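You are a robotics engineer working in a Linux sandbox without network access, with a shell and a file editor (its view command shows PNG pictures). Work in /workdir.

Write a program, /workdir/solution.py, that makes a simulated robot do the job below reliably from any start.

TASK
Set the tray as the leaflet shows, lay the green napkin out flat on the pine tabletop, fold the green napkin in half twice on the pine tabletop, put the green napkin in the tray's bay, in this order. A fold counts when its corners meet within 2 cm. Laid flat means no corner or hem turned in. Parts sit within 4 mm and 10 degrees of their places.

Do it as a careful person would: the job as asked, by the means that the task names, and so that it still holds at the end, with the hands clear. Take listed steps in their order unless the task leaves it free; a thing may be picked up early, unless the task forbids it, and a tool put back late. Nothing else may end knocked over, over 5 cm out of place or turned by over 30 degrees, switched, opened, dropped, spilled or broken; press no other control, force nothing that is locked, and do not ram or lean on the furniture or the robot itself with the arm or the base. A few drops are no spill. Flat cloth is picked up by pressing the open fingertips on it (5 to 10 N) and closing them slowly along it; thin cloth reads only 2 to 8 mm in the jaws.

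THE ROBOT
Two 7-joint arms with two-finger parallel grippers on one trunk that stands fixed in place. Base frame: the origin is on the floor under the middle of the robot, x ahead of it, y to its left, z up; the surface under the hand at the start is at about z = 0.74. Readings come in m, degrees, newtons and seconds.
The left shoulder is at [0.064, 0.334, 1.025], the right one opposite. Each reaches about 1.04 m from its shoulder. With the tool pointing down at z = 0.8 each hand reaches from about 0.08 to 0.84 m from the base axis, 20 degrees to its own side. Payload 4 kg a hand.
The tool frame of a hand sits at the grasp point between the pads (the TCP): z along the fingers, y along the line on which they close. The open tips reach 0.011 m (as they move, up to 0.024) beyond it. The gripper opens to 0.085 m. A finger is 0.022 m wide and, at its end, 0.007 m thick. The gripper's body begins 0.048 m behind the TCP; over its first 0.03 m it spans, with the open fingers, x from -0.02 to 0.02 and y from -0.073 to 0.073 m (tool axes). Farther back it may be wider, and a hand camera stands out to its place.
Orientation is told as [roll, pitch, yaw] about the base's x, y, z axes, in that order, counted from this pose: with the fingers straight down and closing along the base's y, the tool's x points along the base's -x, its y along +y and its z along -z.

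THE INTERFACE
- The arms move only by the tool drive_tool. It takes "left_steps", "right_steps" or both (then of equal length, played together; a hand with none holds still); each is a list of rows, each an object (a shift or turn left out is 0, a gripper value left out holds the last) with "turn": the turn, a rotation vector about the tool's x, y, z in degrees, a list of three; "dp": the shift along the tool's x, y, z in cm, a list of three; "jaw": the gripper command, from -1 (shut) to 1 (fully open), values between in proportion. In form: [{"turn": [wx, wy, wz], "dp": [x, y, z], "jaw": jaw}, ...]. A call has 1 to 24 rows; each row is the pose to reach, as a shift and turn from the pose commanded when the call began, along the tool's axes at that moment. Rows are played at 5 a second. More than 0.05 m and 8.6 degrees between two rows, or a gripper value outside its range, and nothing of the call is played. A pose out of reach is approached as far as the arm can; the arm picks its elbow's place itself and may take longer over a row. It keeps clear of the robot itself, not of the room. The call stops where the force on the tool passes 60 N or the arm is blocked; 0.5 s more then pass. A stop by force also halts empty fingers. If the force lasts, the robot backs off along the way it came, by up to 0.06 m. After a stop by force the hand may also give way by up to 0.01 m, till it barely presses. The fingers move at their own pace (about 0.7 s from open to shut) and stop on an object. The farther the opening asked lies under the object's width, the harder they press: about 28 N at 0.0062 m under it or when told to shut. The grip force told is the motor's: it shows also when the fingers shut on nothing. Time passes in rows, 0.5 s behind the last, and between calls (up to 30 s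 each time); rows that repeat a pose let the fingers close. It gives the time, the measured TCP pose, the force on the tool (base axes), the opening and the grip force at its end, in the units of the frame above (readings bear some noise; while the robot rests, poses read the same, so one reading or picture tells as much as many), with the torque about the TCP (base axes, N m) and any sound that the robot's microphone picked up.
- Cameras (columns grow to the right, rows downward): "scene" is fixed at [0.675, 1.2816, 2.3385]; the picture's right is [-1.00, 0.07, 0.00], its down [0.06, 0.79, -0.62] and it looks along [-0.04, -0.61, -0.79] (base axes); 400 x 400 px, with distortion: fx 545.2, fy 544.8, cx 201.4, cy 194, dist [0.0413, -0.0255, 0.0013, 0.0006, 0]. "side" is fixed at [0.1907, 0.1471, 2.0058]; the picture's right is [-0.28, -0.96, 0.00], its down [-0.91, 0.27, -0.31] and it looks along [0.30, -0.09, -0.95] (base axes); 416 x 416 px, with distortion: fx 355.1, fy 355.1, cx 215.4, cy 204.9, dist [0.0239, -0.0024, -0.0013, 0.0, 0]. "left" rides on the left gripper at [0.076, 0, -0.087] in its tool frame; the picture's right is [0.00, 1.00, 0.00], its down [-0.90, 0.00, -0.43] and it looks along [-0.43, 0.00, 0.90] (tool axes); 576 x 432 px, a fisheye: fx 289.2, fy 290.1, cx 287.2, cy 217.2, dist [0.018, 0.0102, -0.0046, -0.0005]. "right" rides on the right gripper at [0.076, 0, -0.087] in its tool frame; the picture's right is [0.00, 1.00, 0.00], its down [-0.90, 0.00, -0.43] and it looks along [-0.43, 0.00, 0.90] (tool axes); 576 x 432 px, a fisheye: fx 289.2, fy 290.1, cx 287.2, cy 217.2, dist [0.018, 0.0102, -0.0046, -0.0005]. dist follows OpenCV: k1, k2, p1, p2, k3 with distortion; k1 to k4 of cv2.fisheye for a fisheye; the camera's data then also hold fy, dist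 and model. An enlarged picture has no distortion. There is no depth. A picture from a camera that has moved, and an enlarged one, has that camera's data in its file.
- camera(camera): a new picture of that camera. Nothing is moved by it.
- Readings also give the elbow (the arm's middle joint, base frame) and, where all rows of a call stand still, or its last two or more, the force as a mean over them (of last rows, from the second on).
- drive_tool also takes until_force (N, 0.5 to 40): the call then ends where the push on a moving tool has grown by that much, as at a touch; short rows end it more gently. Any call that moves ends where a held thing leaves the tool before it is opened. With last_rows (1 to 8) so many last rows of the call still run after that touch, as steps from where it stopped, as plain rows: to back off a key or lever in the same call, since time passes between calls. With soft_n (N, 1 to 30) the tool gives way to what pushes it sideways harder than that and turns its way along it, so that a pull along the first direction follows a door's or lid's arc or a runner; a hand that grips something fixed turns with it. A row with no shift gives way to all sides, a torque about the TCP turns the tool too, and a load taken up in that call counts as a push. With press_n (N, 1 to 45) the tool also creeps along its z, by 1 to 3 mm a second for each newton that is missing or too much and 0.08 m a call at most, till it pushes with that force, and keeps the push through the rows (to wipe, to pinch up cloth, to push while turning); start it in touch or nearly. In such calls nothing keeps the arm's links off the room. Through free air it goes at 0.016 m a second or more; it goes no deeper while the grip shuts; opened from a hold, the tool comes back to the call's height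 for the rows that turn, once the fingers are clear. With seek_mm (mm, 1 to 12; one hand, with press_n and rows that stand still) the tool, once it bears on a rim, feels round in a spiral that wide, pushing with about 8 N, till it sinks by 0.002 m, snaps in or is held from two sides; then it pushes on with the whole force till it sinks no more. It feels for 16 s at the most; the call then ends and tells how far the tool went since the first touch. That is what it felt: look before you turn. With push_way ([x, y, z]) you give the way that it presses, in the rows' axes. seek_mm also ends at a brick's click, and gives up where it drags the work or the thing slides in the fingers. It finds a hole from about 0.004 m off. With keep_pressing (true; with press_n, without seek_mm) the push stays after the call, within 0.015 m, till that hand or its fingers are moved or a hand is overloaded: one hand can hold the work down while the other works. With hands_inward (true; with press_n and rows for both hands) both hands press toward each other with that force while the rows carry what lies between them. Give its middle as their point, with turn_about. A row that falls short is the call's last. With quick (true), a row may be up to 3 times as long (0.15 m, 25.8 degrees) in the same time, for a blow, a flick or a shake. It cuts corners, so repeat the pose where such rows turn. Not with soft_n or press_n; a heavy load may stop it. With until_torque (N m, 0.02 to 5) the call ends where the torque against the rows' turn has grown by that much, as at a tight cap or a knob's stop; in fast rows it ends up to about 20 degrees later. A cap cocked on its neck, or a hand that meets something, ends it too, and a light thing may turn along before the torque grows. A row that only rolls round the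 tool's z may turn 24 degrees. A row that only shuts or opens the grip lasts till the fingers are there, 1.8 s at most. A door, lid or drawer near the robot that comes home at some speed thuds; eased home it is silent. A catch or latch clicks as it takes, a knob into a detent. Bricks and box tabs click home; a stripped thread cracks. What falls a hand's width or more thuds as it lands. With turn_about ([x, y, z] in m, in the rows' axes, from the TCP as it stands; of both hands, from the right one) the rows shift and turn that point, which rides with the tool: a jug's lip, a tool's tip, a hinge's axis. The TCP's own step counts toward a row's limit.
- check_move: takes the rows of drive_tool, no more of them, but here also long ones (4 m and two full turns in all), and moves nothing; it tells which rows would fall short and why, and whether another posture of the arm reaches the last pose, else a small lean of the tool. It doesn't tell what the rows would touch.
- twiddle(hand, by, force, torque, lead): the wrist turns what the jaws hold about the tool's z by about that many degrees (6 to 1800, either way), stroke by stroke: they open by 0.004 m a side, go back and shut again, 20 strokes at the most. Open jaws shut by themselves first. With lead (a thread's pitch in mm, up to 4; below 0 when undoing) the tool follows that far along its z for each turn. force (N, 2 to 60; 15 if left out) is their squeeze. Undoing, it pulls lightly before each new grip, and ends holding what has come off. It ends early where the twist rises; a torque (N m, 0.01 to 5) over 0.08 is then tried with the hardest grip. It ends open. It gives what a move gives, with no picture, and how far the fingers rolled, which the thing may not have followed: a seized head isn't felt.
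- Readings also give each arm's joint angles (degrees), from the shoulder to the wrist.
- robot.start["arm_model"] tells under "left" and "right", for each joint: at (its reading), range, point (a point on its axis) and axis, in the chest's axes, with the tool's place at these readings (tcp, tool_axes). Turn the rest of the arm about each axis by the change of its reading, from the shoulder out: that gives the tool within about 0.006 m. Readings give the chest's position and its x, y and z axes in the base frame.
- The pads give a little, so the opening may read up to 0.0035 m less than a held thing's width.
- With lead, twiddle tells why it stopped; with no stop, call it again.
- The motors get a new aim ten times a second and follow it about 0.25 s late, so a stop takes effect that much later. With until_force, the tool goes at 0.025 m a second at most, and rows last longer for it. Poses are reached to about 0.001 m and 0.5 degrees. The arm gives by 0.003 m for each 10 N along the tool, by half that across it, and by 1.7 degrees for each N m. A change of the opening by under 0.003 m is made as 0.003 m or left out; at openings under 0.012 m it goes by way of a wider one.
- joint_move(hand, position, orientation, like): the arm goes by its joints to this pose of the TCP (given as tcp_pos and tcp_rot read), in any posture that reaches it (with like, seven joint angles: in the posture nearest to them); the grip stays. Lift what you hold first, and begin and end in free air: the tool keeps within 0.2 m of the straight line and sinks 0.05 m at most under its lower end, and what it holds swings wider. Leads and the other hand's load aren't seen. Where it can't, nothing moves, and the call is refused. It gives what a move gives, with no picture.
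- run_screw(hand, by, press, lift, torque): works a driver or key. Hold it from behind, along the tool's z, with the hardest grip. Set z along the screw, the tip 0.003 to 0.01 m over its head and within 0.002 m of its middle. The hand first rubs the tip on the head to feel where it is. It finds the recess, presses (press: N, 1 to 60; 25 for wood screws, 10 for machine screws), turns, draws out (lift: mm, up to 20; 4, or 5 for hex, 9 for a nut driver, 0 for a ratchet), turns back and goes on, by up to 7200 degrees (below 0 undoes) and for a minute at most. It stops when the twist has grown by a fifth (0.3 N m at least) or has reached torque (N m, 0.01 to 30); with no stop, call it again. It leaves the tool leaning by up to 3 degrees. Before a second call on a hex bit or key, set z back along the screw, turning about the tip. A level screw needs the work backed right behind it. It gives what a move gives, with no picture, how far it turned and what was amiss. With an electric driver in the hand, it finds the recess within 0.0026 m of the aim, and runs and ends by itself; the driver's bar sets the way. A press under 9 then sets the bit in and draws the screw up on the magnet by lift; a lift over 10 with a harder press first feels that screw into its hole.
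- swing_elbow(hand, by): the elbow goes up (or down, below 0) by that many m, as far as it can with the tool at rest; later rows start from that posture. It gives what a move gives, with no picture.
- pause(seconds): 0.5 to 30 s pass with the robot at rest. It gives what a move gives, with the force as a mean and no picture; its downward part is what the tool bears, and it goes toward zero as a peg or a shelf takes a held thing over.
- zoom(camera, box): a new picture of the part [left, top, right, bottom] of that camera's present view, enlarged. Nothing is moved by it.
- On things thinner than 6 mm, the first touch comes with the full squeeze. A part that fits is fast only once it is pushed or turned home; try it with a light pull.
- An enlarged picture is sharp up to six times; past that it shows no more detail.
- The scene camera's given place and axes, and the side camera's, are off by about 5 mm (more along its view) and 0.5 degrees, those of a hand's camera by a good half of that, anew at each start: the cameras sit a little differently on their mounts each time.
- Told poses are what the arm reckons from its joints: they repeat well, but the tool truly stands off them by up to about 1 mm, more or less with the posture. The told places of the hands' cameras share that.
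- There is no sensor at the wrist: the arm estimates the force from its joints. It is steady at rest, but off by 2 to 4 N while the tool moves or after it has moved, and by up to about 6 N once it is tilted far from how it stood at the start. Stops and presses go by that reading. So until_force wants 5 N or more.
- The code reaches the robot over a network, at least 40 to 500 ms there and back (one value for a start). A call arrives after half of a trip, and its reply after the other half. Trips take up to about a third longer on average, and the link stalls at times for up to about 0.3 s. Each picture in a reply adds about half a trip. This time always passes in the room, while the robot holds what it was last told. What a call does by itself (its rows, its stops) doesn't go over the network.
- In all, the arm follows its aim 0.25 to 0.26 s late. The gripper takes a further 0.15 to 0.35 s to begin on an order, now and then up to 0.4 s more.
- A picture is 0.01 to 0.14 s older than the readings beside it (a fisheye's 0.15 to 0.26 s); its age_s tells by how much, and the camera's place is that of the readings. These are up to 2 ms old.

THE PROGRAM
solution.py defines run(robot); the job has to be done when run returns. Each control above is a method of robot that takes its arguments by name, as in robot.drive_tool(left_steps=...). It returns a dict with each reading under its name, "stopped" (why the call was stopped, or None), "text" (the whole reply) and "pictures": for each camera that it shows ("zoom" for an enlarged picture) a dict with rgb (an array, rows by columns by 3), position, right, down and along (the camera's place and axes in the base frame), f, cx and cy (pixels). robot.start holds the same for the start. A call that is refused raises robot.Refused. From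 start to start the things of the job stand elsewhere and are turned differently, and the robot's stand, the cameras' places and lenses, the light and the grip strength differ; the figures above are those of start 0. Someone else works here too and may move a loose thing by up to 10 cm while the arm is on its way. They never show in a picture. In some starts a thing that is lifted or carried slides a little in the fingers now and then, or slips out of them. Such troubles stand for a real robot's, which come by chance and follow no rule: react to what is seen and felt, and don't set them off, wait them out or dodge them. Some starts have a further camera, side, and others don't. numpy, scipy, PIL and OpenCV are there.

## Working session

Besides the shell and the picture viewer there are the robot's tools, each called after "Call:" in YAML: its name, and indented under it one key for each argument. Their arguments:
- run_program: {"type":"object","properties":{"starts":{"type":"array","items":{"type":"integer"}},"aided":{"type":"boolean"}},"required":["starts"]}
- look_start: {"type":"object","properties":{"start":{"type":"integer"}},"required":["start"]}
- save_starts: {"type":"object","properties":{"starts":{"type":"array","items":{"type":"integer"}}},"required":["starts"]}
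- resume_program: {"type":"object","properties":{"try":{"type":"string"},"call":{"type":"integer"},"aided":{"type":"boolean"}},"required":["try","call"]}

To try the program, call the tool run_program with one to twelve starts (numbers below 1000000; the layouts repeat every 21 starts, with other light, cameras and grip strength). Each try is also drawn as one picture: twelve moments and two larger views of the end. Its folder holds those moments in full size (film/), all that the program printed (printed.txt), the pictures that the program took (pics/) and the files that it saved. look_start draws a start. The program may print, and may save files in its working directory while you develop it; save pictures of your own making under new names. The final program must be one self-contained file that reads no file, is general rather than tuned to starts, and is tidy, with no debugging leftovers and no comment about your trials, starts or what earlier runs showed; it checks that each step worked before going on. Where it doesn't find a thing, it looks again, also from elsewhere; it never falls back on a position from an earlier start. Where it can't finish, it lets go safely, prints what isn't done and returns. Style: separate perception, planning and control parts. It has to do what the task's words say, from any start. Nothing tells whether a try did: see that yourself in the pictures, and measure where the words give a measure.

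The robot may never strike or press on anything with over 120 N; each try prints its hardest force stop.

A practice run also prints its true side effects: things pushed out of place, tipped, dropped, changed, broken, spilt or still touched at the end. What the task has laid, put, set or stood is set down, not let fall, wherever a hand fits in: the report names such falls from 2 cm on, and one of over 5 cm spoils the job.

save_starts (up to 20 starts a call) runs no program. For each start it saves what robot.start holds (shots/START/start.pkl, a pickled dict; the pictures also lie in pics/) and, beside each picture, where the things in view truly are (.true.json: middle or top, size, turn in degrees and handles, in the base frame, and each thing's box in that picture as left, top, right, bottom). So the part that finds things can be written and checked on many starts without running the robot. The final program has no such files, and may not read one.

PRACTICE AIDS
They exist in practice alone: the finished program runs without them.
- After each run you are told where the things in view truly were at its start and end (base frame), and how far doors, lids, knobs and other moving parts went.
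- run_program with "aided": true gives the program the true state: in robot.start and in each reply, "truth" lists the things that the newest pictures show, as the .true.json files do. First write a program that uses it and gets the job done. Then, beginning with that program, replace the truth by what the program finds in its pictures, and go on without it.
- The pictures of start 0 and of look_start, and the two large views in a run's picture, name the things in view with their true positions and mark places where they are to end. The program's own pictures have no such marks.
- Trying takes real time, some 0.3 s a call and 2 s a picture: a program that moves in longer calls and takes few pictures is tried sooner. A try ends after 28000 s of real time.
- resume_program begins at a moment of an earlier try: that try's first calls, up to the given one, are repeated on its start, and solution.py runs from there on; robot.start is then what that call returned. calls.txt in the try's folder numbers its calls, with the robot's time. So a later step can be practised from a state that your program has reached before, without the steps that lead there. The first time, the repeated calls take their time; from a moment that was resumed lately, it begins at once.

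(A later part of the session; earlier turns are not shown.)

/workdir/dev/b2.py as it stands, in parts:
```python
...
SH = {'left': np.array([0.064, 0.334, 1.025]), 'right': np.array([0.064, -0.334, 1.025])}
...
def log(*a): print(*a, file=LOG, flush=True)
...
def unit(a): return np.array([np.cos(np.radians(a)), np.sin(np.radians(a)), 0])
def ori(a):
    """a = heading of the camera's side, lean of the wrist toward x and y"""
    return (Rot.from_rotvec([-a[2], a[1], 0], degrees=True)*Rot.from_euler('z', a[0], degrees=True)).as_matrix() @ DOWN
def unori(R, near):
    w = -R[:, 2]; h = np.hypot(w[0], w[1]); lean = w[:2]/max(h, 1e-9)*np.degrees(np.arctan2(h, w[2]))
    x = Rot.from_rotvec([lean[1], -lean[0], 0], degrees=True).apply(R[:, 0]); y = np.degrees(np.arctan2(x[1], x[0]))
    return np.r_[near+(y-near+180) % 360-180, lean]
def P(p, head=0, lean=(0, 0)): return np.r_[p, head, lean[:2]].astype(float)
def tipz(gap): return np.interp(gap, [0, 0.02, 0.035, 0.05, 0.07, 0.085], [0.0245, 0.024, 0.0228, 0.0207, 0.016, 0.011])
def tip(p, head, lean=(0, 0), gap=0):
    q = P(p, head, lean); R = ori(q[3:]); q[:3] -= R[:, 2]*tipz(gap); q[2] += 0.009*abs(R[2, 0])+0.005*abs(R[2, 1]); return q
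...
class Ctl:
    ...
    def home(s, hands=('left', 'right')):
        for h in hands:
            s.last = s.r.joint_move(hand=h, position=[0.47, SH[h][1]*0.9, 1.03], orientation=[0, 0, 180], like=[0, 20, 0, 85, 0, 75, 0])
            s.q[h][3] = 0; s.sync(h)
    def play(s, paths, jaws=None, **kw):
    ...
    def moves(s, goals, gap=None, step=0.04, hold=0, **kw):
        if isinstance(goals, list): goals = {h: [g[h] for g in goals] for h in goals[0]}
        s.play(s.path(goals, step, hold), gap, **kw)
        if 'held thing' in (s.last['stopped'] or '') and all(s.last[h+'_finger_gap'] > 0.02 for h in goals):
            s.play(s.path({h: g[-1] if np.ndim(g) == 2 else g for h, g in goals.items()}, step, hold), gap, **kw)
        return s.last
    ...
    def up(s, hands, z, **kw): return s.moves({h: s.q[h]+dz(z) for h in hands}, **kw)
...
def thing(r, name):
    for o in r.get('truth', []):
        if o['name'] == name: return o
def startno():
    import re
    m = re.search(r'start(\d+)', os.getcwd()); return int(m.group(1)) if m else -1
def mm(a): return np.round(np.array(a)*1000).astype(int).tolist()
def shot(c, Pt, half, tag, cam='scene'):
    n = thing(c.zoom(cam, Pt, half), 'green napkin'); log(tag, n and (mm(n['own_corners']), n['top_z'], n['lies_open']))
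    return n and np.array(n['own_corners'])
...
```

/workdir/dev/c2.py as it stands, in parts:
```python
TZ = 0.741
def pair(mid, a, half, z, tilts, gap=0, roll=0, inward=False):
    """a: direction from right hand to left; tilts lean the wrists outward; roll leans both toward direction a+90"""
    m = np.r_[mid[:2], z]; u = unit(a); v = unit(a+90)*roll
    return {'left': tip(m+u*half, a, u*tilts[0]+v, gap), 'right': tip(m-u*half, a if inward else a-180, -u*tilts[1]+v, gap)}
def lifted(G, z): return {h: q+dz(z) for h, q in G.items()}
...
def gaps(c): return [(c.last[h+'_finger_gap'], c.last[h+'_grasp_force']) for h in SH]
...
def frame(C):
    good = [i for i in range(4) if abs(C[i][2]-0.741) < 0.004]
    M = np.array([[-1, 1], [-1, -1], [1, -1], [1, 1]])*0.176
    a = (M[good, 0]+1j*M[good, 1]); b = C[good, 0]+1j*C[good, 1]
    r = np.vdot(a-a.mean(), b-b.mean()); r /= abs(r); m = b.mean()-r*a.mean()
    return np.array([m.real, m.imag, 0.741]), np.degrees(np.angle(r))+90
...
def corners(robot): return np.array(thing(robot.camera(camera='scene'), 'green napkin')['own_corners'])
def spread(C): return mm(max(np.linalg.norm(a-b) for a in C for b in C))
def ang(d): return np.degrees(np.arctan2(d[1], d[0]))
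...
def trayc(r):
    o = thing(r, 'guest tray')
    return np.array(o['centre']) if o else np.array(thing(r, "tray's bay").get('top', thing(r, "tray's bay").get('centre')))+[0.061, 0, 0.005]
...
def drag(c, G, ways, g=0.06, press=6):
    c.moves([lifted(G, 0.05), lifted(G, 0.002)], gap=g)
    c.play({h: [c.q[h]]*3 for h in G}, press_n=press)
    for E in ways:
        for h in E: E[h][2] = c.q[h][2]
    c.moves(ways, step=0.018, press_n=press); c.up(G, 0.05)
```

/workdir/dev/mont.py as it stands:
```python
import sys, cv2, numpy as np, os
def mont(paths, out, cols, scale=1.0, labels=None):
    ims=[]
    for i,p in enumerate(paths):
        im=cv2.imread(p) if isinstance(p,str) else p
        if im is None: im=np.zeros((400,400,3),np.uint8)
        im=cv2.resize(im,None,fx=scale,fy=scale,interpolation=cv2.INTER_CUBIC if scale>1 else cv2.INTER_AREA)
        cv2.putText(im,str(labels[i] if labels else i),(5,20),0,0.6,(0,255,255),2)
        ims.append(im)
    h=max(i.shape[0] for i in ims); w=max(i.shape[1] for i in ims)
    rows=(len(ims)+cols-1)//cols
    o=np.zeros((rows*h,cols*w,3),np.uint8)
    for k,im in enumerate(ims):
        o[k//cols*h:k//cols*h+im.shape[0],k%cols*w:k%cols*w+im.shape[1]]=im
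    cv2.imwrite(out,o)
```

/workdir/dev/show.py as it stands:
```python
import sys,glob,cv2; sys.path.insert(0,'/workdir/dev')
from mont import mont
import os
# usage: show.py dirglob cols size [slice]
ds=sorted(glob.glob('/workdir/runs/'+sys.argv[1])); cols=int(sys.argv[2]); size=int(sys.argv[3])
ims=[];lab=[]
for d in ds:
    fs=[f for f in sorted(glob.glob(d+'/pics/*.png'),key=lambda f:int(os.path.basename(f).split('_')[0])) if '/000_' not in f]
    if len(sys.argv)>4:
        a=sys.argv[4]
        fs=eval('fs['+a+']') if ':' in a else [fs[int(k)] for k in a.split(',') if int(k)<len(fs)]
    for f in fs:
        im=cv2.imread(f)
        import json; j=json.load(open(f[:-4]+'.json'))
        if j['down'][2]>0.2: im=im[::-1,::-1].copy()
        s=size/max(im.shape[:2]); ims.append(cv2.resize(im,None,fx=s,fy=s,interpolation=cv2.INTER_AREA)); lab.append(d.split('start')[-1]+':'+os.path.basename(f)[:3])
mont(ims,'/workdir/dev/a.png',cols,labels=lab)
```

View /workdir/dev/a.png

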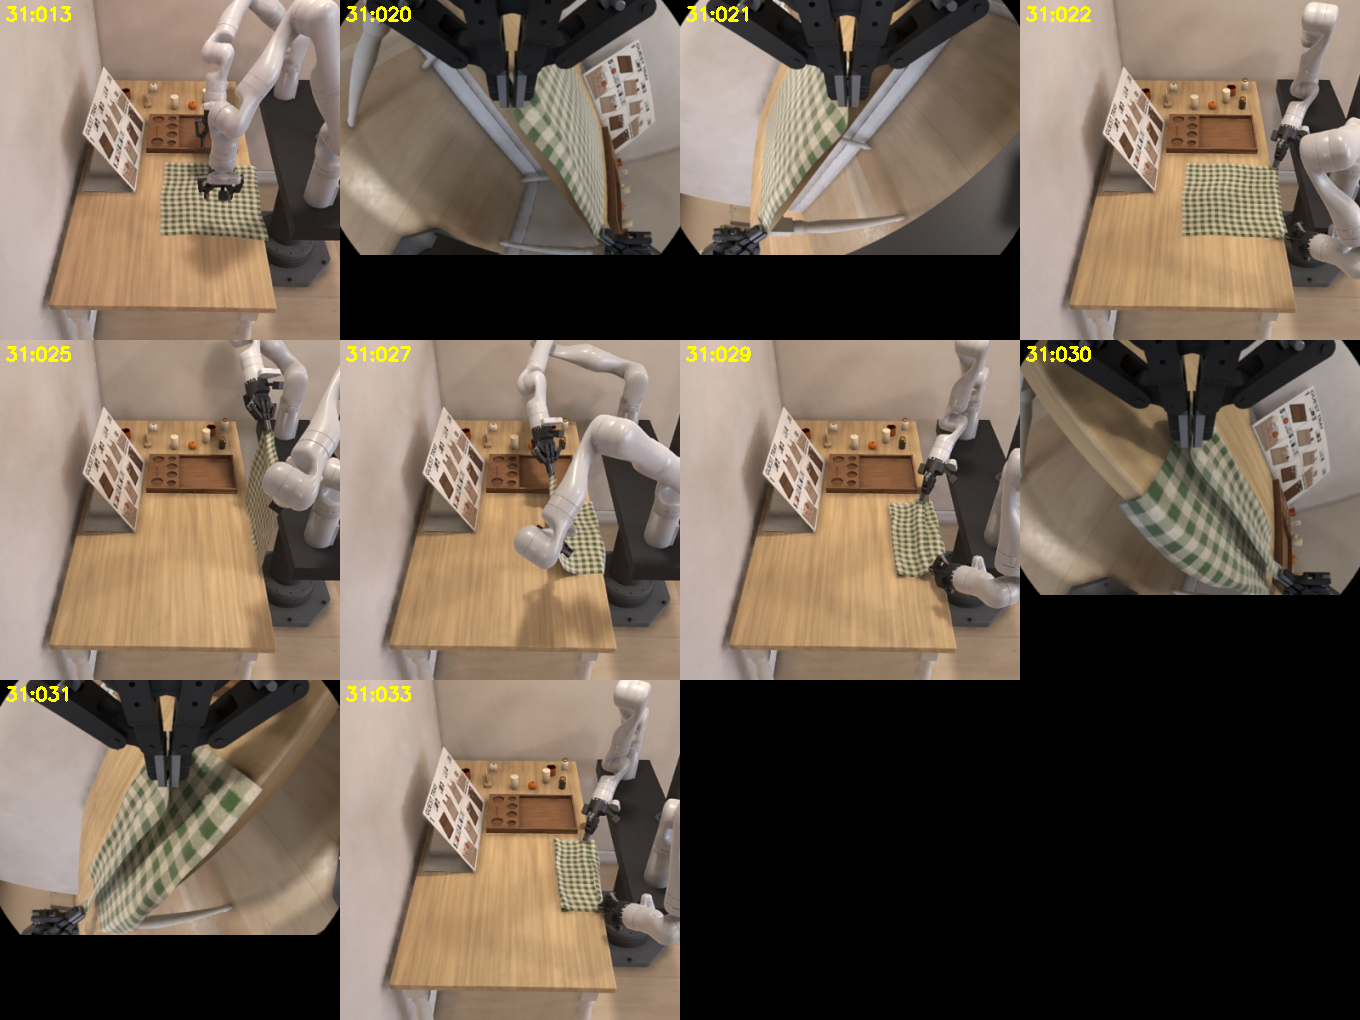

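```bash
cd /workdir
cat > dev/c3.py <<'E'
def facepose(h, p, beta=62, tau=60, phi=0, gap=0, a=0):
    """fingertips at p; hand comes in beta off the cloth's direction, tau from upright; all pitched by phi, turned by a"""
    s = 1 if h == 'left' else -1; beta = beta[h] if isinstance(beta, dict) else beta; lam = 180-s*beta; head = lam+s*90
    R = Rot.from_euler('yz', [phi, a], degrees=True).as_matrix() @ ori(np.r_[head, unit(lam)[:2]*tau])
    return np.r_[np.array(p)-R[:, 2]*tipz(gap), unori(R, head+a)]
def joints(c): return [np.round(c.last[h+'_joint angles']).astype(int).tolist() for h in SH]
def shut(c, hands):
    for k in range(4):
        c.play({h: [c.q[h]]*(3 if k == 0 else 1) for h in hands}, 0)
        if not c.last['stopped'] and all(c.last[h+'_grasp_force'] > 18 for h in hands): break
def facegrab(c, pts, beta, tau, g=0.04):
    f = lambda back, up: {h: facepose(h, pts[h]+[-back, 0, up], beta, tau, gap=0.02) for h in pts}
    c.moves([f(-0.03, 0.11), f(0.03, 0.05), f(0.035, 0)], gap=g, hold=1)
    c.moves(f(0, 0), step=0.012, hold=1)
    shut(c, pts); log('grab', gaps(c), joints(c))
def facerelease(c, hands, g=0.018):
    c.play({h: [c.q[h]]*3 for h in hands}, g)
    u = {h: -ori(c.q[h][3:])[:, 2]*[1, 1, 0] for h in hands}; u = {h: x/np.linalg.norm(x) for h, x in u.items()}
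    c.moves({h: c.q[h]+np.r_[u[h]*0.032+[0, 0, 0.006], 0, 0, 0] for h in hands}, step=0.012); c.up(hands, 0.08, hold=1)
def foldunder(c, xe, held, low, ov, beta, tau, phi, zrel, lay, ys, tag):
    robot = c.r; C = corners(robot); O = np.array([xe, 0.33, TZ]); log('edge'+tag, mm(C-O))
    pts = {h: np.array([xe-0.012, C[held[h]][:, 1].mean()+(-0.02 if h == 'left' else 0.02), 0.740]) for h in SH}
    facegrab(c, pts, beta, tau)
    L = 0.35-(ov-0.012); Z = {'left': 0, 'right': 0}
    def f(x, z, ph, d=Z, y=ys): return {h: facepose(h, np.array([x, pts[h][1]+y+(-0.002 if h == 'left' else 0.002), z])+d[h], beta, tau, ph) for h in pts}
    x0 = xe+0.03
    c.moves([f(xe-0.012, TZ+0.03, 0, y=0), f(xe+0.02, TZ+0.15, phi), f(x0, TZ+L+0.005, phi)], step=0.025, hold=3); j = joints(c)
    C = corners(robot); log('hang', mm(C-O), gaps(c), j)
    c.moves([f(x0+lay*k, TZ+L+0.005-(L+0.005-0.165)*k**1.25, phi) for k in np.linspace(0.125, 1, 8)], step=0.02, hold=1)
    C = corners(robot); log('half', mm(C-O))
    xt = np.mean([C[low[h]][:, 0].mean() for h in SH])+ov-0.012
    c.moves([f((xt+x0+lay)/2+0.01, TZ+0.12, phi*0.7), f(xt+0.045, TZ+0.07, phi*0.4), f(xt+0.012, TZ+0.035, 0)], step=0.018, hold=1)
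    C = corners(robot); log('near', mm(C-O))
    for h in SH: robot.camera(camera=h)
    e = {h: (C[low[h]].mean(0)-C[held[h]].mean(0))*[1, 1, 0] for h in SH}; dy = (e['left'][1]+e['right'][1])/2; dx = (e['left'][0]+e['right'][0])/2
    k = (pts['left'][1]-pts['right'][1])/0.352; tw = (k*(e['left'][0]-e['right'][0])/2-dy)/(1+k*k)
    d = {'left': np.array([dx+k*tw, -tw, 0]), 'right': np.array([dx-k*tw, -tw, 0])}
    c.moves(f(xt+0.012, zrel, 0, d), step=0.01, hold=1)
    C = corners(robot); log('laid', mm(C-O), c.last['left_force'], c.last['right_force'])
    facerelease(c, SH)
    C = corners(robot); log('free', mm(C-O), 'ERR'+tag, [mm(C[low[h]].mean(0)-C[held[h]].mean(0)) for h in SH], spread(C)); return C
def slide(c, p, ways, head=90, g=0.075):
    G = {'left': tip(np.r_[p[:2], TZ+0.002], head, gap=g)}
    c.moves(lifted(G, 0.10), gap=g)
    drag(c, G, [{'left': tip(np.r_[w[:2], TZ], head+a, gap=g)} for w, a in ways], g)
E
cat > dev/m.py <<'E'
def main(robot):
    c = Ctl(robot); v = startno(); var = v//21
    C = np.array(thing(robot.start, 'green napkin')['own_corners']); t = trayc(robot.start); xe = t[0]-0.215
    bl, br, tau, phi, lay = [(50, 66, 52, 15, 0.20), (45, 66, 47, 0, 0.19), (62, 62, 52, 20, 0.21)][var % 3]; ov = 0.03; beta = {'left': bl, 'right': br}
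    log('start', v, 'xe', xe, beta, tau, phi, lay); c.home(); yc = 0.35 if xe < 0.36 else max(0.29, t[1]+0.34)
    m, a = frame(C); t0 = (5, 20); pr = lambda x, y, a: pair([x, y], a, 0.13, TZ, t0, 0.06, inward=True)
    G = pr(m[0], m[1], a); c.moves(lifted(G, 0.12), gap=0.06)
    drag(c, G, [pr(max(m[0], xe+0.2), m[1]+0.03, a), pr(xe+0.2, yc, 90), pr(xe+0.175-ov, yc, 90)])
    C = foldunder(c, xe, {'left': [0], 'right': [1]}, {'left': [3], 'right': [2]}, ov, beta, tau, phi, 0.758, lay, 0, '1')
    c.moves({'right': P([xe+0.12, 0.0, 0.93], 150, (0, -20))})
    A, B = (C[0]+C[3])/2, (C[1]+C[2])/2; a = ang(A-B); m = (A+B)/2+unit(a-90)*0.08; y2 = yc-0.06
    slide(c, m, [(np.array([xe+0.21, yc]), 0), (np.array([xe+0.21, yc]), -a), (np.array([xe+0.2, y2]), -a)], a)
    C = corners(robot); log('twisted', mm(C-[xe, 0.33, TZ]))
    A, B = (C[0]+C[3])/2, (C[1]+C[2])/2; a = ang(A-B); m = B+unit(a)*0.13+unit(a-90)*0.08
    slide(c, m, [(m, -a), (np.array([xe-ov+0.13, m[1]]), -a)], 90); c.up(['left'], 0.05)
    C = corners(robot); yo = (C[1][1]+C[2][1])/2
    ys = {'left': [1, 2], 'right': [1, 2]}
    C = fold2(c, xe, ov, beta, tau, phi, lay)
    c.moves({'right': P([xe+0.12, 0.0, 0.93], 150, (0, -20))})
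    o = C.mean(0); m = o+[0.075, -0.08, 0]
    slide(c, m, [(m+[xe-ov-o[0], 0, 0], 0)], 90); c.up(['left'], 0.05)
    C = corners(robot); o = C.mean(0); log('edge3', mm(C-[xe, 0.33, TZ]), spread(C))
    pts = {'left': np.array([xe-0.012, o[1]-0.02, 0.742])}; bay = t-[0.061, 0, 0]
    facegrab(c, pts, 45, tau)
    f = lambda p, z: {'left': facepose('left', np.r_[p[:2], z], 45, tau)}
    end = bay+[-0.065, 0.065, 0]; st = bay+[0.055, -0.055, 0]
    c.moves({'right': P([0.45, -0.5, 1.0], 90)})
    c.moves([f(pts['left'], 0.77), f(pts['left']+[0.04, -0.04, 0], 1.0), f(st, 1.0)], step=0.025, hold=3)
    C = corners(robot); log('hang3', spread(C), gaps(c))
    c.moves([f(st+(end-st)*k, 0.775+(0.98-0.775)*(1-k**1.25)) for k in np.linspace(0, 1, 9)], step=0.018, hold=1)
    robot.camera(camera='left'); facerelease(c, ['left']); c.moves({'left': P(np.r_[bay[:2]+[0, 0.1], 1.0], 90)})
    shot(c, bay, 0.2, 'end'); C = corners(robot); log('END', mm(C-bay), spread(C))
def fold2(c, xe, ov, beta, tau, phi, lay):
    robot = c.r; C = corners(robot); O = np.array([xe, 0.33, TZ]); log('edge2', mm(C-O)); yo = min(C[1][1], C[2][1])
    pts = {'left': np.array([xe-0.012, yo-0.02, 0.741]), 'right': np.array([xe-0.012, yo-0.145, 0.744])}
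    facegrab(c, pts, beta, tau)
    L = 0.35-(ov-0.012)
    def f(x, z, ph, d=np.zeros(3)): return {h: facepose(h, np.array([x, pts[h][1]+(-0.001 if h == 'left' else 0.001), z])+d, beta, tau, ph) for h in pts}
    x0 = xe+0.03
    c.moves([f(xe-0.012, TZ+0.03, 0), f(xe+0.02, TZ+0.15, phi), f(x0, TZ+L+0.005, phi)], step=0.025, hold=3); j = joints(c)
    C = corners(robot); log('hang', mm(C-O), gaps(c), j)
    c.moves([f(x0+lay*k, TZ+L+0.005-(L+0.005-0.165)*k**1.25, phi) for k in np.linspace(0.125, 1, 8)], step=0.02, hold=1)
    C = corners(robot); log('half', mm(C-O))
    xt = C[[0, 3], 0].mean()+ov-0.012
    c.moves([f((xt+x0+lay)/2+0.01, TZ+0.12, phi*0.7), f(xt+0.045, TZ+0.07, phi*0.4), f(xt+0.012, TZ+0.04, 0)], step=0.018, hold=1)
    C = corners(robot); log('near', mm(C-O))
    for h in SH: robot.camera(camera=h)
    e = (C[[0, 3]].mean(0)-C[[1, 2]].mean(0))*[1, 1, 0]
    c.moves(f(xt+0.012, 0.764, 0, e), step=0.01, hold=1)
    C = corners(robot); log('laid', mm(C-O), c.last['left_force'], c.last['right_force'])
    facerelease(c, SH)
    C = corners(robot); log('free', mm(C-O), 'ERR2', spread(C)); return C
E
cat dev/b2.py dev/c2.py dev/c3.py dev/m.py > solution.py; python3 -c "import ast;ast.parse(open('solution.py').read())"
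```

```text
(no output)
```

Call:
run_program:
  starts: [12,2,31,50,21,49]
  aided: true

```text
start 12: the program ran to its end; ended at 90 s after 41 calls; force stops 0; side effects: none; picture: runs/021_start12/film.png
truly, at the start (base frame, m): copper cup middle [0.52, -0.454, 0.76], turned -143.0 degrees; copper cup middle [0.72, -0.371, 0.76], turned -10.0 degrees; salt shaker middle [0.535, -0.534, 0.769], turned 126.0 degrees; pepper shaker middle [0.333, -0.546, 0.769], turned -28.0 degrees; mini white pumpkin middle [0.335, -0.467, 0.76], turned 98.0 degrees; mini orange pumpkin middle [0.428, -0.431, 0.761], turned -106.0 degrees; thanks card middle [0.657, -0.466, 0.776], turned -91.0 degrees; votive candle middle [0.443, -0.577, 0.774], turned 81.0 degrees; votive candle middle [0.351, -0.399, 0.774], turned 75.0 degrees; green napkin middle [0.473, 0.18, 0.74], its own corners [[0.313, 0.381, 0.741], [0.277, 0.029, 0.741], [0.625, -0.012, 0.741], [0.661, 0.339, 0.741]], 100% lying open; pine tabletop top [0.59, -0.05, 0.74], turned -90.0 degrees; tray's bay top [0.434, -0.22, 0.748], turned -90.0 degrees; card block middle [0.657, -0.466, 0.748], turned -91.0 degrees; guest tray middle [0.495, -0.22, 0.753], turned -90.0 degrees
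truly, at the end (base frame, m): copper cup middle [0.52, -0.454, 0.76], turned -143.0 degrees; copper cup middle [0.72, -0.371, 0.76], turned -10.0 degrees; salt shaker middle [0.535, -0.534, 0.769], turned 126.0 degrees; pepper shaker middle [0.333, -0.546, 0.769], turned -28.0 degrees; mini white pumpkin middle [0.335, -0.467, 0.76], turned 98.0 degrees; mini orange pumpkin middle [0.428, -0.431, 0.761], turned -106.0 degrees; thanks card middle [0.657, -0.466, 0.776], turned -91.0 degrees; votive candle middle [0.443, -0.577, 0.774], turned 81.0 degrees; votive candle middle [0.351, -0.399, 0.774], turned 75.0 degrees; green napkin middle [0.42, 0.291, 0.741], its own corners [[0.599, 0.374, 0.742], [0.259, 0.384, 0.742], [0.248, 0.37, 0.725], [0.591, 0.374, 0.741]], 52% lying open; pine tabletop top [0.59, -0.05, 0.74], turned -90.0 degrees; tray's bay top [0.434, -0.22, 0.748], turned -90.0 degrees; guest tray middle [0.495, -0.22, 0.753], turned -90.0 degrees

start 2: the program ran to its end; ended at 139 s after 68 calls; force stops 0; side effects: none; picture: runs/021_start2/film.png
truly, at the start (base frame, m): copper cup middle [0.647, -0.184, 0.76], turned 45.0 degrees; copper cup middle [0.679, -0.368, 0.76], turned 62.0 degrees; salt shaker middle [0.57, -0.277, 0.769], turned -19.0 degrees; pepper shaker middle [0.683, -0.275, 0.769], turned 87.0 degrees; mini white pumpkin middle [0.494, -0.308, 0.76], turned -145.0 degrees; mini orange pumpkin middle [0.513, -0.183, 0.761], turned -105.0 degrees; thanks card middle [0.868, -0.248, 0.776], turned -101.0 degrees; votive candle middle [0.728, -0.221, 0.774], turned -90.0 degrees; votive candle middle [0.491, -0.39, 0.774], turned -114.0 degrees; green napkin middle [0.645, 0.318, 0.74], its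 own corners [[0.477, 0.512, 0.741], [0.455, 0.16, 0.741], [0.805, 0.132, 0.741], [0.827, 0.484, 0.741]], 100% lying open; pine tabletop top [0.74, 0.15, 0.74], turned -90.0 degrees; tray's bay top [0.584, -0.02, 0.748], turned -90.0 degrees; guest tray middle [0.645, -0.02, 0.753], turned -90.0 degrees
truly, at the end (base frame, m): copper cup middle [0.647, -0.184, 0.76], turned 45.0 degrees; copper cup middle [0.679, -0.368, 0.76], turned 62.0 degrees; salt shaker middle [0.57, -0.277, 0.769], turned -19.0 degrees; pepper shaker middle [0.683, -0.275, 0.769], turned 87.0 degrees; mini white pumpkin middle [0.494, -0.308, 0.76], turned -145.0 degrees; mini orange pumpkin middle [0.513, -0.183, 0.761], turned -105.0 degrees; thanks card middle [0.868, -0.248, 0.776], turned -101.0 degrees; votive candle middle [0.728, -0.221, 0.774], turned -90.0 degrees; votive candle middle [0.491, -0.39, 0.774], turned -114.0 degrees; green napkin middle [0.488, 0.255, 0.743], its own corners [[0.41, 0.328, 0.74], [0.4, 0.341, 0.744], [0.399, 0.329, 0.727], [0.408, 0.331, 0.741]], 28% lying open; pine tabletop top [0.74, 0.15, 0.74], turned -90.0 degrees; tray's bay top [0.584, -0.02, 0.748], turned -90.0 degrees; guest tray middle [0.645, -0.02, 0.753], turned -90.0 degrees; tray leaflet middle [0.949, 0.1, 0.873], turned -90.0 degrees; card block middle [0.868, -0.248, 0.748], turned -101.0 degrees

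start 31: the program ran to its end; ended at 87 s after 43 calls; force stops 0; side effects: none; picture: runs/021_start31/film.png
truly, at the start (base frame, m): copper cup middle [0.397, -0.331, 0.76], turned 167.0 degrees; copper cup middle [0.792, -0.293, 0.76], turned 160.0 degrees; salt shaker middle [0.331, -0.376, 0.769], turned 50.0 degrees; pepper shaker middle [0.354, -0.221, 0.769], turned -115.0 degrees; mini white pumpkin middle [0.669, -0.36, 0.76], turned -26.0 degrees; mini orange pumpkin middle [0.487, -0.212, 0.761], turned -82.0 degrees; thanks card middle [0.693, -0.256, 0.776], turned -82.0 degrees; votive candle middle [0.567, -0.215, 0.774], turned -94.0 degrees; votive candle middle [0.424, -0.267, 0.774], turned -180.0 degrees; green napkin middle [0.455, 0.393, 0.74], its own corners [[0.33, 0.617, 0.741], [0.246, 0.276, 0.719], [0.573, 0.177, 0.741], [0.666, 0.518, 0.741]], 100% lying open; pine tabletop top [0.59, 0.15, 0.74], turned -90.0 degrees; tray's bay top [0.434, -0.02, 0.748], turned -90.0 degrees; guest tray middle [0.495, -0.02, 0.753], turned -90.0 degrees; tray leaflet middle [0.793, 0.101, 0.873], turned -91.0 degrees; card block middle [0.693, -0.256, 0.748], turned -82.0 degrees
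truly, at the end (base frame, m): copper cup middle [0.397, -0.331, 0.76], turned 167.0 degrees; copper cup middle [0.792, -0.293, 0.76], turned 160.0 degrees; salt shaker middle [0.331, -0.376, 0.769], turned 50.0 degrees; pepper shaker middle [0.354, -0.221, 0.769], turned -115.0 degrees; mini white pumpkin middle [0.669, -0.36, 0.76], turned -26.0 degrees; mini orange pumpkin middle [0.487, -0.212, 0.761], turned -82.0 degrees; thanks card middle [0.693, -0.256, 0.776], turned -82.0 degrees; votive candle middle [0.567, -0.215, 0.774], turned -94.0 degrees; votive candle middle [0.424, -0.267, 0.774], turned -180.0 degrees; green napkin middle [0.419, 0.291, 0.741], its own corners [[0.598, 0.374, 0.741], [0.259, 0.385, 0.739], [0.251, 0.364, 0.717], [0.59, 0.373, 0.741]], 52% lying open; pine tabletop top [0.59, 0.15, 0.74], turned -90.0 degrees; tray's bay top [0.434, -0.02, 0.748], turned -90.0 degrees; guest tray middle [0.495, -0.02, 0.753], turned -90.0 degrees

start 50: the program ran to its end; ended at 96 s after 42 calls; force stops 0; side effects: none; picture: runs/021_start50/film.png
truly, at the start (base frame, m): copper cup middle [0.455, -0.464, 0.76], turned 3.0 degrees; copper cup middle [0.443, -0.585, 0.76], turned 118.0 degrees; salt shaker middle [0.392, -0.513, 0.769], turned -170.0 degrees; pepper shaker middle [0.395, -0.379, 0.769], turned 76.0 degrees; mini white pumpkin middle [0.674, -0.585, 0.76], turned -112.0 degrees; mini orange pumpkin middle [0.477, -0.396, 0.761], turned -92.0 degrees; thanks card middle [0.758, -0.47, 0.776], turned -112.0 degrees; votive candle middle [0.84, -0.533, 0.774], turned 131.0 degrees; votive candle middle [0.58, -0.418, 0.774], turned -136.0 degrees; green napkin middle [0.551, 0.112, 0.74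], its own corners [[0.465, 0.354, 0.741], [0.347, 0.034, 0.695], [0.631, -0.105, 0.763], [0.778, 0.198, 0.741]], 100% lying open; pine tabletop top [0.69, -0.05, 0.74], turned -90.0 degrees; tray's bay top [0.534, -0.22, 0.748], turned -90.0 degrees
truly, at the end (base frame, m): copper cup middle [0.455, -0.464, 0.76], turned 3.0 degrees; copper cup middle [0.443, -0.585, 0.76], turned 118.0 degrees; salt shaker middle [0.392, -0.513, 0.769], turned -170.0 degrees; pepper shaker middle [0.395, -0.379, 0.769], turned 76.0 degrees; mini white pumpkin middle [0.674, -0.585, 0.76], turned -112.0 degrees; mini orange pumpkin middle [0.477, -0.396, 0.761], turned -92.0 degrees; thanks card middle [0.758, -0.47, 0.776], turned -112.0 degrees; votive candle middle [0.84, -0.533, 0.774], turned 131.0 degrees; votive candle middle [0.58, -0.418, 0.774], turned -136.0 degrees; green napkin middle [0.435, 0.268, 0.743], its own corners [[0.466, 0.272, 0.753], [0.461, 0.399, 0.741], [0.373, 0.243, 0.642], [0.501, 0.357, 0.762]], 28% lying open; pine tabletop top [0.69, -0.05, 0.74], turned -90.0 degrees; tray's bay top [0.534, -0.22, 0.748], turned -90.0 degrees; guest tray middle [0.595, -0.22, 0.753], turned -90.0 degrees

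start 21: the program ran to its end; ended at 88 s after 42 calls; force stops 0; side effects: none; picture: runs/021_start21/film.png
truly, at the start (base frame, m): copper cup middle [0.554, -0.364, 0.76], turned -65.0 degrees; copper cup middle [0.787, -0.336, 0.76], turned 67.0 degrees; salt shaker middle [0.378, -0.365, 0.769], turned -26.0 degrees; pepper shaker middle [0.375, -0.511, 0.769], turned -60.0 degrees; mini white pumpkin middle [0.466, -0.447, 0.76], turned -93.0 degrees; mini orange pumpkin middle [0.437, -0.367, 0.761], turned -81.0 degrees; thanks card middle [0.695, -0.387, 0.776], turned -85.0 degrees; votive candle middle [0.483, -0.529, 0.774], turned 29.0 degrees; votive candle middle [0.536, -0.445, 0.774], turned 42.0 degrees; green napkin middle [0.523, 0.171, 0.74], its own corners [[0.335, 0.346, 0.741], [0.351, -0.007, 0.741], [0.702, 0.003, 0.741], [0.686, 0.355, 0.741]], 100% lying open; pine tabletop top [0.64, 0.0, 0.74], turned -90.0 degrees; tray's bay top [0.484, -0.17, 0.748], turned -90.0 degrees; guest tray middle [0.545, -0.17, 0.753], turned -90.0 degrees; card block middle [0.695, -0.387, 0.748], turned -85.0 degrees
truly, at the end (base frame, m): copper cup middle [0.554, -0.364, 0.76], turned -65.0 degrees; copper cup middle [0.787, -0.336, 0.76], turned 67.0 degrees; salt shaker middle [0.378, -0.365, 0.769], turned -26.0 degrees; pepper shaker middle [0.375, -0.511, 0.769], turned -60.0 degrees; mini white pumpkin middle [0.466, -0.447, 0.76], turned -93.0 degrees; mini orange pumpkin middle [0.437, -0.367, 0.761], turned -81.0 degrees; thanks card middle [0.695, -0.387, 0.776], turned -85.0 degrees; votive candle middle [0.483, -0.529, 0.774], turned 29.0 degrees; votive candle middle [0.536, -0.445, 0.774], turned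 42.0 degrees; green napkin middle [0.471, 0.289, 0.741], its own corners [[0.653, 0.366, 0.741], [0.312, 0.386, 0.741], [0.301, 0.361, 0.718], [0.64, 0.374, 0.741]], 54% lying open; pine tabletop top [0.64, 0.0, 0.74], turned -90.0 degrees; tray's bay top [0.484, -0.17, 0.748], turned -90.0 degrees; guest tray middle [0.545, -0.17, 0.753], turned -90.0 degrees

start 49: the program ran to its end; ended at 153 s after 67 calls; force stops 0; side effects: none; picture: runs/021_start49/film.png
truly, at the start (base frame, m): copper cup middle [0.383, -0.336, 0.76], turned -115.0 degrees; copper cup middle [0.587, -0.254, 0.76], turned 168.0 degrees; salt shaker middle [0.515, -0.292, 0.769], turned 90.0 degrees; pepper shaker middle [0.453, -0.352, 0.769], turned -86.0 degrees; mini white pumpkin middle [0.367, -0.241, 0.76], turned 33.0 degrees; mini orange pumpkin middle [0.459, -0.267, 0.761], turned -92.0 degrees; thanks card middle [0.703, -0.28, 0.776], turned -91.0 degrees; votive candle middle [0.804, -0.21, 0.774], turned 124.0 degrees; votive candle middle [0.613, -0.352, 0.774], turned 24.0 degrees; green napkin middle [0.524, 0.246, 0.74], its own corners [[0.307, 0.384, 0.741], [0.387, 0.04, 0.748], [0.73, 0.112, 0.741], [0.651, 0.456, 0.741]], 100% lying open; pine tabletop top [0.64, 0.1, 0.74], turned -90.0 degrees; tray's bay top [0.484, -0.07, 0.748], turned -90.0 degrees; guest tray middle [0.545, -0.07, 0.753], turned -90.0 degrees; tray leaflet middle [0.849, 0.05, 0.873], turned -90.0 degrees; card block middle [0.703, -0.28, 0.748], turned -91.0 degrees
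truly, at the end (base frame, m): copper cup middle [0.383, -0.336, 0.76], turned -115.0 degrees; copper cup middle [0.587, -0.254, 0.76], turned 168.0 degrees; salt shaker middle [0.515, -0.292, 0.769], turned 90.0 degrees; pepper shaker middle [0.453, -0.352, 0.769], turned -86.0 degrees; mini white pumpkin middle [0.367, -0.241, 0.76], turned 33.0 degrees; mini orange pumpkin middle [0.459, -0.267, 0.761], turned -92.0 degrees; thanks card middle [0.703, -0.28, 0.776], turned -91.0 degrees; votive candle middle [0.804, -0.21, 0.774], turned 124.0 degrees; votive candle middle [0.613, -0.352, 0.774], turned 24.0 degrees; green napkin middle [0.384, 0.283, 0.744], its own corners [[0.319, 0.364, 0.74], [0.29, 0.361, 0.734], [0.305, 0.358, 0.726], [0.303, 0.353, 0.734]], 27% lying open; pine tabletop top [0.64, 0.1, 0.74], turned -90.0 degrees; tray's bay top [0.488, -0.06, 0.748], turned -93.0 degrees; guest tray middle [0.549, -0.063, 0.753], turned -93.0 degrees; tray leaflet middle [0.849, 0.05, 0.873], turned -90.0 degrees
```

```bash
cd /workdir; for d in runs/021_*; do cat $d/log.txt; done
```

```text
start 12 xe 0.28 {'left': 50, 'right': 66} 52 15 0.2
edge1 [[-27, 200, -4], [-27, -153, -7], [319, -161, 0], [320, 193, 0]]
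grab [(0.0021, 32.8), (0.0015, 33.1)] [[-68, 58, 23, 118, -54, 71, -82], [82, 57, 15, 133, 3, -61, 74]]
hang [[26, 192, 352], [25, -144, 352], [61, -167, 17], [49, 186, 8]] [(0.0015, 32.7), (0.0015, 32.6)] [[-44, 16, 35, 96, -36, 105, -144], [-1, 30, -82, 105, 52, 28, 44]]
half [[226, 192, 180], [225, -145, 180], [58, -169, 0], [44, 183, 0]]
near [[73, 193, 49], [70, -144, 48], [59, -169, 0], [44, 183, 0]]
laid [[57, 188, 31], [46, -149, 30], [57, -170, 0], [45, 183, 0]] [3.0, 0.1, -1.2] [-0.4, 1.9, 2.1]
free [[45, 191, 2], [42, -154, 1], [57, -170, 0], [45, 183, 0]] ERR1 [[0, -8, -2], [15, -16, -1]] 361
twisted [[375, 49, 1], [38, 52, 1], [22, 38, 0], [367, 49, 0]]
edge2 [[319, 44, 1], [-21, 54, 1], [-32, 40, -16], [311, 44, 0]]
short left [  0.221   0.364   0.756 220.    -33.425  39.834] [  0.326   0.339   0.862 166.762 -19.211  23.861] 0.231  [-89.8, 39.7, -74.4, 144.8, 34.1, 15.5, -176.2]
short right [  0.225   0.208   0.759 156.    -21.15  -47.504] [  0.331   0.129   0.892 153.728 -13.087 -37.275] 0.359  [42.3, 27.1, -13.8, 123.4, 34.3, -9.3, 65.5]
RuntimeError: short
start 2 xe 0.43000000000000005 {'left': 50, 'right': 66} 52 15 0.2
edge1 [[-28, 168, -5], [-26, -185, -6], [321, -191, 0], [321, 163, 0]]
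grab [(0.0034, 24.8), (0.0019, 25.2)] [[-49, 58, 18, 116, -70, 68, -93], [41, 56, -7, 123, 18, -48, 96]]
hang [[24, 162, 354], [27, -178, 350], [59, -196, 17], [44, 157, 10]] [(0.0015, 25.4), (0.0015, 24.7)] [[-30, 22, 29, 87, -47, 98, -161], [-8, 42, -80, 91, 38, 35, 76]]
half [[224, 161, 183], [226, -177, 179], [61, -199, 0], [46, 153, 0]]
near [[73, 162, 50], [75, -176, 48], [61, -200, 0], [46, 153, 0]]
laid [[57, 157, 32], [52, -183, 33], [61, -200, 0], [46, 153, 0]] [0.3, -0.7, -0.8] [2.2, 2.2, 7.0]
free [[43, 158, 0], [48, -188, 1], [61, -200, 0], [46, 153, 0]] ERR1 [[3, -5, 0], [13, -12, -1]] 358
twisted [[371, 23, 1], [36, 21, 1], [24, 9, 0], [367, 21, 0]]
edge2 [[318, 16, 1], [-21, 24, 1], [-32, 12, -8], [314, 13, 0]]
grab [(0.0034, 24.7), (0.0027, 24.6)] [[-36, 58, 13, 138, -95, 63, -72], [41, 56, -11, 118, 14, -43, 98]]
hang [[56, 0, 16], [26, 14, 357], [32, 1, 342], [47, 4, 23]] [(0.0023, 24.7), (0.0019, 24.6)] [[-5, 8, 33, 106, -48, 80, -173], [0, 38, -68, 87, 27, 32, 84]]
half [[84, -2, 0], [226, 14, 186], [232, 2, 171], [82, 1, 1]]
near [[84, -2, 0], [103, 15, 59], [113, 2, 46], [82, 1, 1]]
laid [[83, -2, 0], [78, 6, 42], [88, -7, 29], [81, 1, 1]] [0.5, 0.4, -1.7] [-0.1, 2.1, 2.6]
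free [[84, -2, 0], [75, 11, 11], [66, 1, 0], [81, 1, 1]] ERR2 19
edge3 [[-20, -2, -1], [-30, 11, 3], [-31, -1, -14], [-22, 1, 0]] 21
short left [  0.37    0.326   0.757 225.    -36.77   36.77 ] [  0.396   0.326   0.827 224.949 -36.655  36.884] 0.23  [-91.6, 86.9, -80.8, 145.0, -71.5, -31.1, -106.2]
RuntimeError: short
start 21 xe 0.33000000000000007 {'left': 45, 'right': 66} 47 0 0.19
edge1 [[-28, 197, -4], [-23, -157, -3], [322, -160, 0], [321, 193, 0]]
grab [(0.0032, 24.7), (0.0019, 25.3)] [[-62, 54, 20, 123, -64, 63, -86], [70, 52, 11, 127, 11, -47, 78]]
hang [[23, 186, 350], [26, -148, 351], [69, -175, 30], [50, 177, 12]] [(0.0016, 24.5), (0.0016, 25.0)] [[-48, 12, 27, 104, -44, 94, -141], [16, 17, -51, 103, 27, 20, 75]]
half [[213, 186, 178], [215, -148, 179], [79, -179, 0], [53, 172, 0]]
near [[89, 187, 48], [90, -147, 48], [80, -179, 0], [53, 172, 0]]
laid [[72, 180, 29], [61, -154, 30], [80, -179, 0], [53, 172, 0]] [0.5, -1.9, 0.6] [1.9, 0.2, 1.1]
free [[61, 187, 0], [54, -158, 1], [80, -179, 0], [53, 172, 0]] ERR1 [[-8, -15, 0], [26, -21, -1]] 366
twisted [[378, 42, 0], [42, 56, 0], [20, 31, 0], [364, 49, 0]]
edge2 [[323, 36, 0], [-18, 56, 0], [-29, 31, -23], [310, 44, 0]]
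short left [  0.271   0.353   0.757 225.    -33.234  33.234] [  0.353   0.345   0.865 201.743 -26.915  27.65 ] 0.23  [-90.5, 42.4, -67.6, 145.1, 7.6, 6.7, -176.4]
short right [  0.276   0.2     0.76  156.    -19.117 -42.937] [  0.357   0.171   0.878 155.196 -16.489 -39.08 ] 0.387  [48.3, 32.6, -8.9, 118.4, 18.9, -13.0, 81.3]
RuntimeError: short
start 31 xe 0.28 {'left': 45, 'right': 66} 47 0 0.19
edge1 [[-29, 197, -4], [-22, -156, -2], [321, -159, 0], [320, 195, 0]]
grab [(0.0036, 22.1), (0.0016, 21.5)] [[-64, 56, 30, 125, -61, 69, -78], [87, 54, 23, 131, 11, -50, 65]]
hang [[24, 185, 348], [28, -145, 350], [71, -169, 24], [55, 183, 14]] [(0.0016, 21.9), (0.0016, 21.7)] [[-44, 11, 40, 106, -41, 99, -133], [30, 11, -39, 107, 23, 18, 71]]
half [[215, 184, 177], [218, -144, 177], [71, -173, 0], [51, 179, 0]]
near [[86, 186, 47], [88, -145, 47], [72, -173, 0], [51, 180, 0]]
laid [[64, 181, 28], [58, -150, 29], [72, -173, 0], [51, 180, 0]] [-3.2, 0.7, 1.7] [0.4, 2.2, 1.9]
free [[50, 188, 0], [50, -154, 0], [72, -173, 0], [51, 180, 0]] ERR1 [[1, -8, 0], [22, -19, 0]] 362
twisted [[371, 55, 0], [40, 52, 0], [21, 31, 0], [363, 54, 0]]
edge2 [[318, 44, 0], [-21, 55, -2], [-29, 34, -24], [310, 43, 0]]
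short left [  0.221   0.356   0.757 225.    -33.234  33.234] [  0.333   0.327   0.861 156.363 -16.618  16.617] 0.232  [-64.0, 18.3, -47.7, 145.1, -33.0, 14.0, -105.8]
short right [  0.226   0.203   0.76  156.    -19.117 -42.937] [  0.341   0.11    0.898 153.194 -10.34  -32.209] 0.381  [28.0, 27.7, -29.8, 118.8, 21.5, 4.9, 81.2]
RuntimeError: short
start 49 xe 0.33000000000000007 {'left': 62, 'right': 62} 52 20 0.21
edge1 [[-27, 171, -1], [-15, -158, 1], [320, -160, 0], [320, 193, 0]]
grab [(0.0035, 23.3), (0.0019, 23.9)] [[-57, 58, 20, 114, -53, 71, -87], [76, 57, 15, 130, 4, -58, 74]]
hang [[27, 162, 353], [38, -150, 345], [55, -164, 2], [48, 188, 10]] [(0.0016, 24.1), (0.0016, 23.8)] [[-35, 24, 32, 87, -37, 111, -148], [-1, 36, -82, 98, 47, 35, 51]]
half [[237, 162, 181], [246, -151, 173], [42, -164, 0], [41, 184, 0]]
near [[63, 162, 48], [74, -151, 45], [42, -164, 0], [42, 184, 0]]
laid [[37, 163, 31], [48, -151, 27], [42, -164, 0], [42, 184, 0]] [1.9, 0.5, -0.9] [-0.5, 0.0, -0.5]
free [[33, 173, 2], [44, -159, 1], [42, -164, 0], [42, 184, 0]] ERR1 [[9, 11, -2], [-2, -5, -1]] 348
twisted [[363, 49, 2], [34, 42, 1], [30, 44, 0], [375, 41, 0]]
edge2 [[307, 45, 2], [-28, 42, -1], [-30, 43, -9], [318, 36, 0]]
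grab [(0.0029, 23.9), (0.0019, 23.9)] [[-48, 58, 19, 136, -69, 61, -69], [76, 55, 11, 124, 0, -50, 78]]
hang [[55, 36, 22], [21, 33, 357], [36, 29, 340], [33, 33, 19]] [(0.0026, 23.5), (0.0019, 23.4)] [[-19, 10, 31, 105, -39, 98, -160], [9, 30, -66, 94, 30, 30, 62]]
half [[94, 34, 0], [232, 32, 185], [247, 29, 168], [79, 25, 0]]
near [[94, 34, 0], [102, 33, 55], [123, 29, 44], [78, 25, 0]]
laid [[94, 34, 0], [75, 32, 38], [95, 28, 27], [78, 25, 0]] [0.8, -0.2, 0.2] [-0.2, -1.6, -0.2]
free [[94, 34, 0], [69, 34, 17], [77, 31, 0], [78, 25, 0]] ERR2 30
edge3 [[-11, 34, -1], [-40, 31, -7], [-25, 28, -15], [-27, 23, -7]] 30
short left [  0.27    0.352   0.757 225.    -36.77   36.77 ] [  0.353   0.324   0.863 170.181 -21.721  21.91 ] 0.23  [-79.7, 33.6, -67.4, 145.1, 24.7, 7.0, -174.2]
RuntimeError: short
start 50 xe 0.38 {'left': 62, 'right': 62} 52 20 0.21
edge1 [[-28, 118, -1], [30, -230, 0], [374, -178, 0], [311, 165, 0]]
grab [(0.0015, 41.8), (0.0, 30.8)] [[-48, 57, 18, 119, -62, 67, -87], [52, 57, 3, 136, 12, -64, 90]]
hang [[26, 108, 352], [-26, 141, 23], [183, -75, 0], [28, 157, 17]] [(0.0015, 42.5), (0.0, 30.7)] [[-27, 22, 29, 89, -42, 106, -157], [-16, 43, -94, 100, 49, 40, 58]]
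half [[236, 109, 181], [2, 101, 0], [183, -75, 0], [33, 148, 21]]
near [[129, 108, 48], [1, 100, 0], [183, -75, 0], [36, 141, 28]]
laid [[148, 136, 29], [2, 102, 0], [182, -75, 0], [44, 140, 35]] [-0.6, 1.0, 2.2] [-1.7, 3.1, 2.6]
free [[124, 149, 17], [-4, 100, 0], [185, -68, 0], [29, 153, 16]] ERR1 [[-95, 4, -1], [189, -168, 0]] 271
twisted [[243, -59, 15], [222, 67, 0], [41, -106, 0], [268, 31, 19]]
edge2 [[86, -58, 12], [81, 69, 0], [-7, -87, -99], [121, 27, 21]]
short left [  0.324   0.24    0.756 208.    -24.413  45.913] [  0.377   0.239   0.854 208.151 -24.541  45.618] 0.232  [-53.6, 42.3, -30.2, 145.3, -92.5, 32.0, -84.7]
short right [  0.324   0.081   0.759 152.    -24.413 -45.913] [  0.361   0.081   0.84  151.9   -24.351 -45.606] 0.271  [48.6, 40.3, 3.1, 140.0, 17.2, -52.5, 87.6]
RuntimeError: short
```

```bash
cd /workdir; ls runs/021_start2/pics | grep png | tr '\n' ' '; python3 dev/show.py '021_start2' 5 300
```

```text
000_left.png 000_right.png 000_scene.png 000_side.png 011_scene.png 018_scene.png 020_scene.png 022_scene.png 023_left.png 024_right.png 026_scene.png 031_scene.png 040_scene.png 049_scene.png 050_scene.png 058_scene.png 060_scene.png 062_scene.png 063_left.png 064_right.png 066_scene.png 070_scene.png 081_scene.png 
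```

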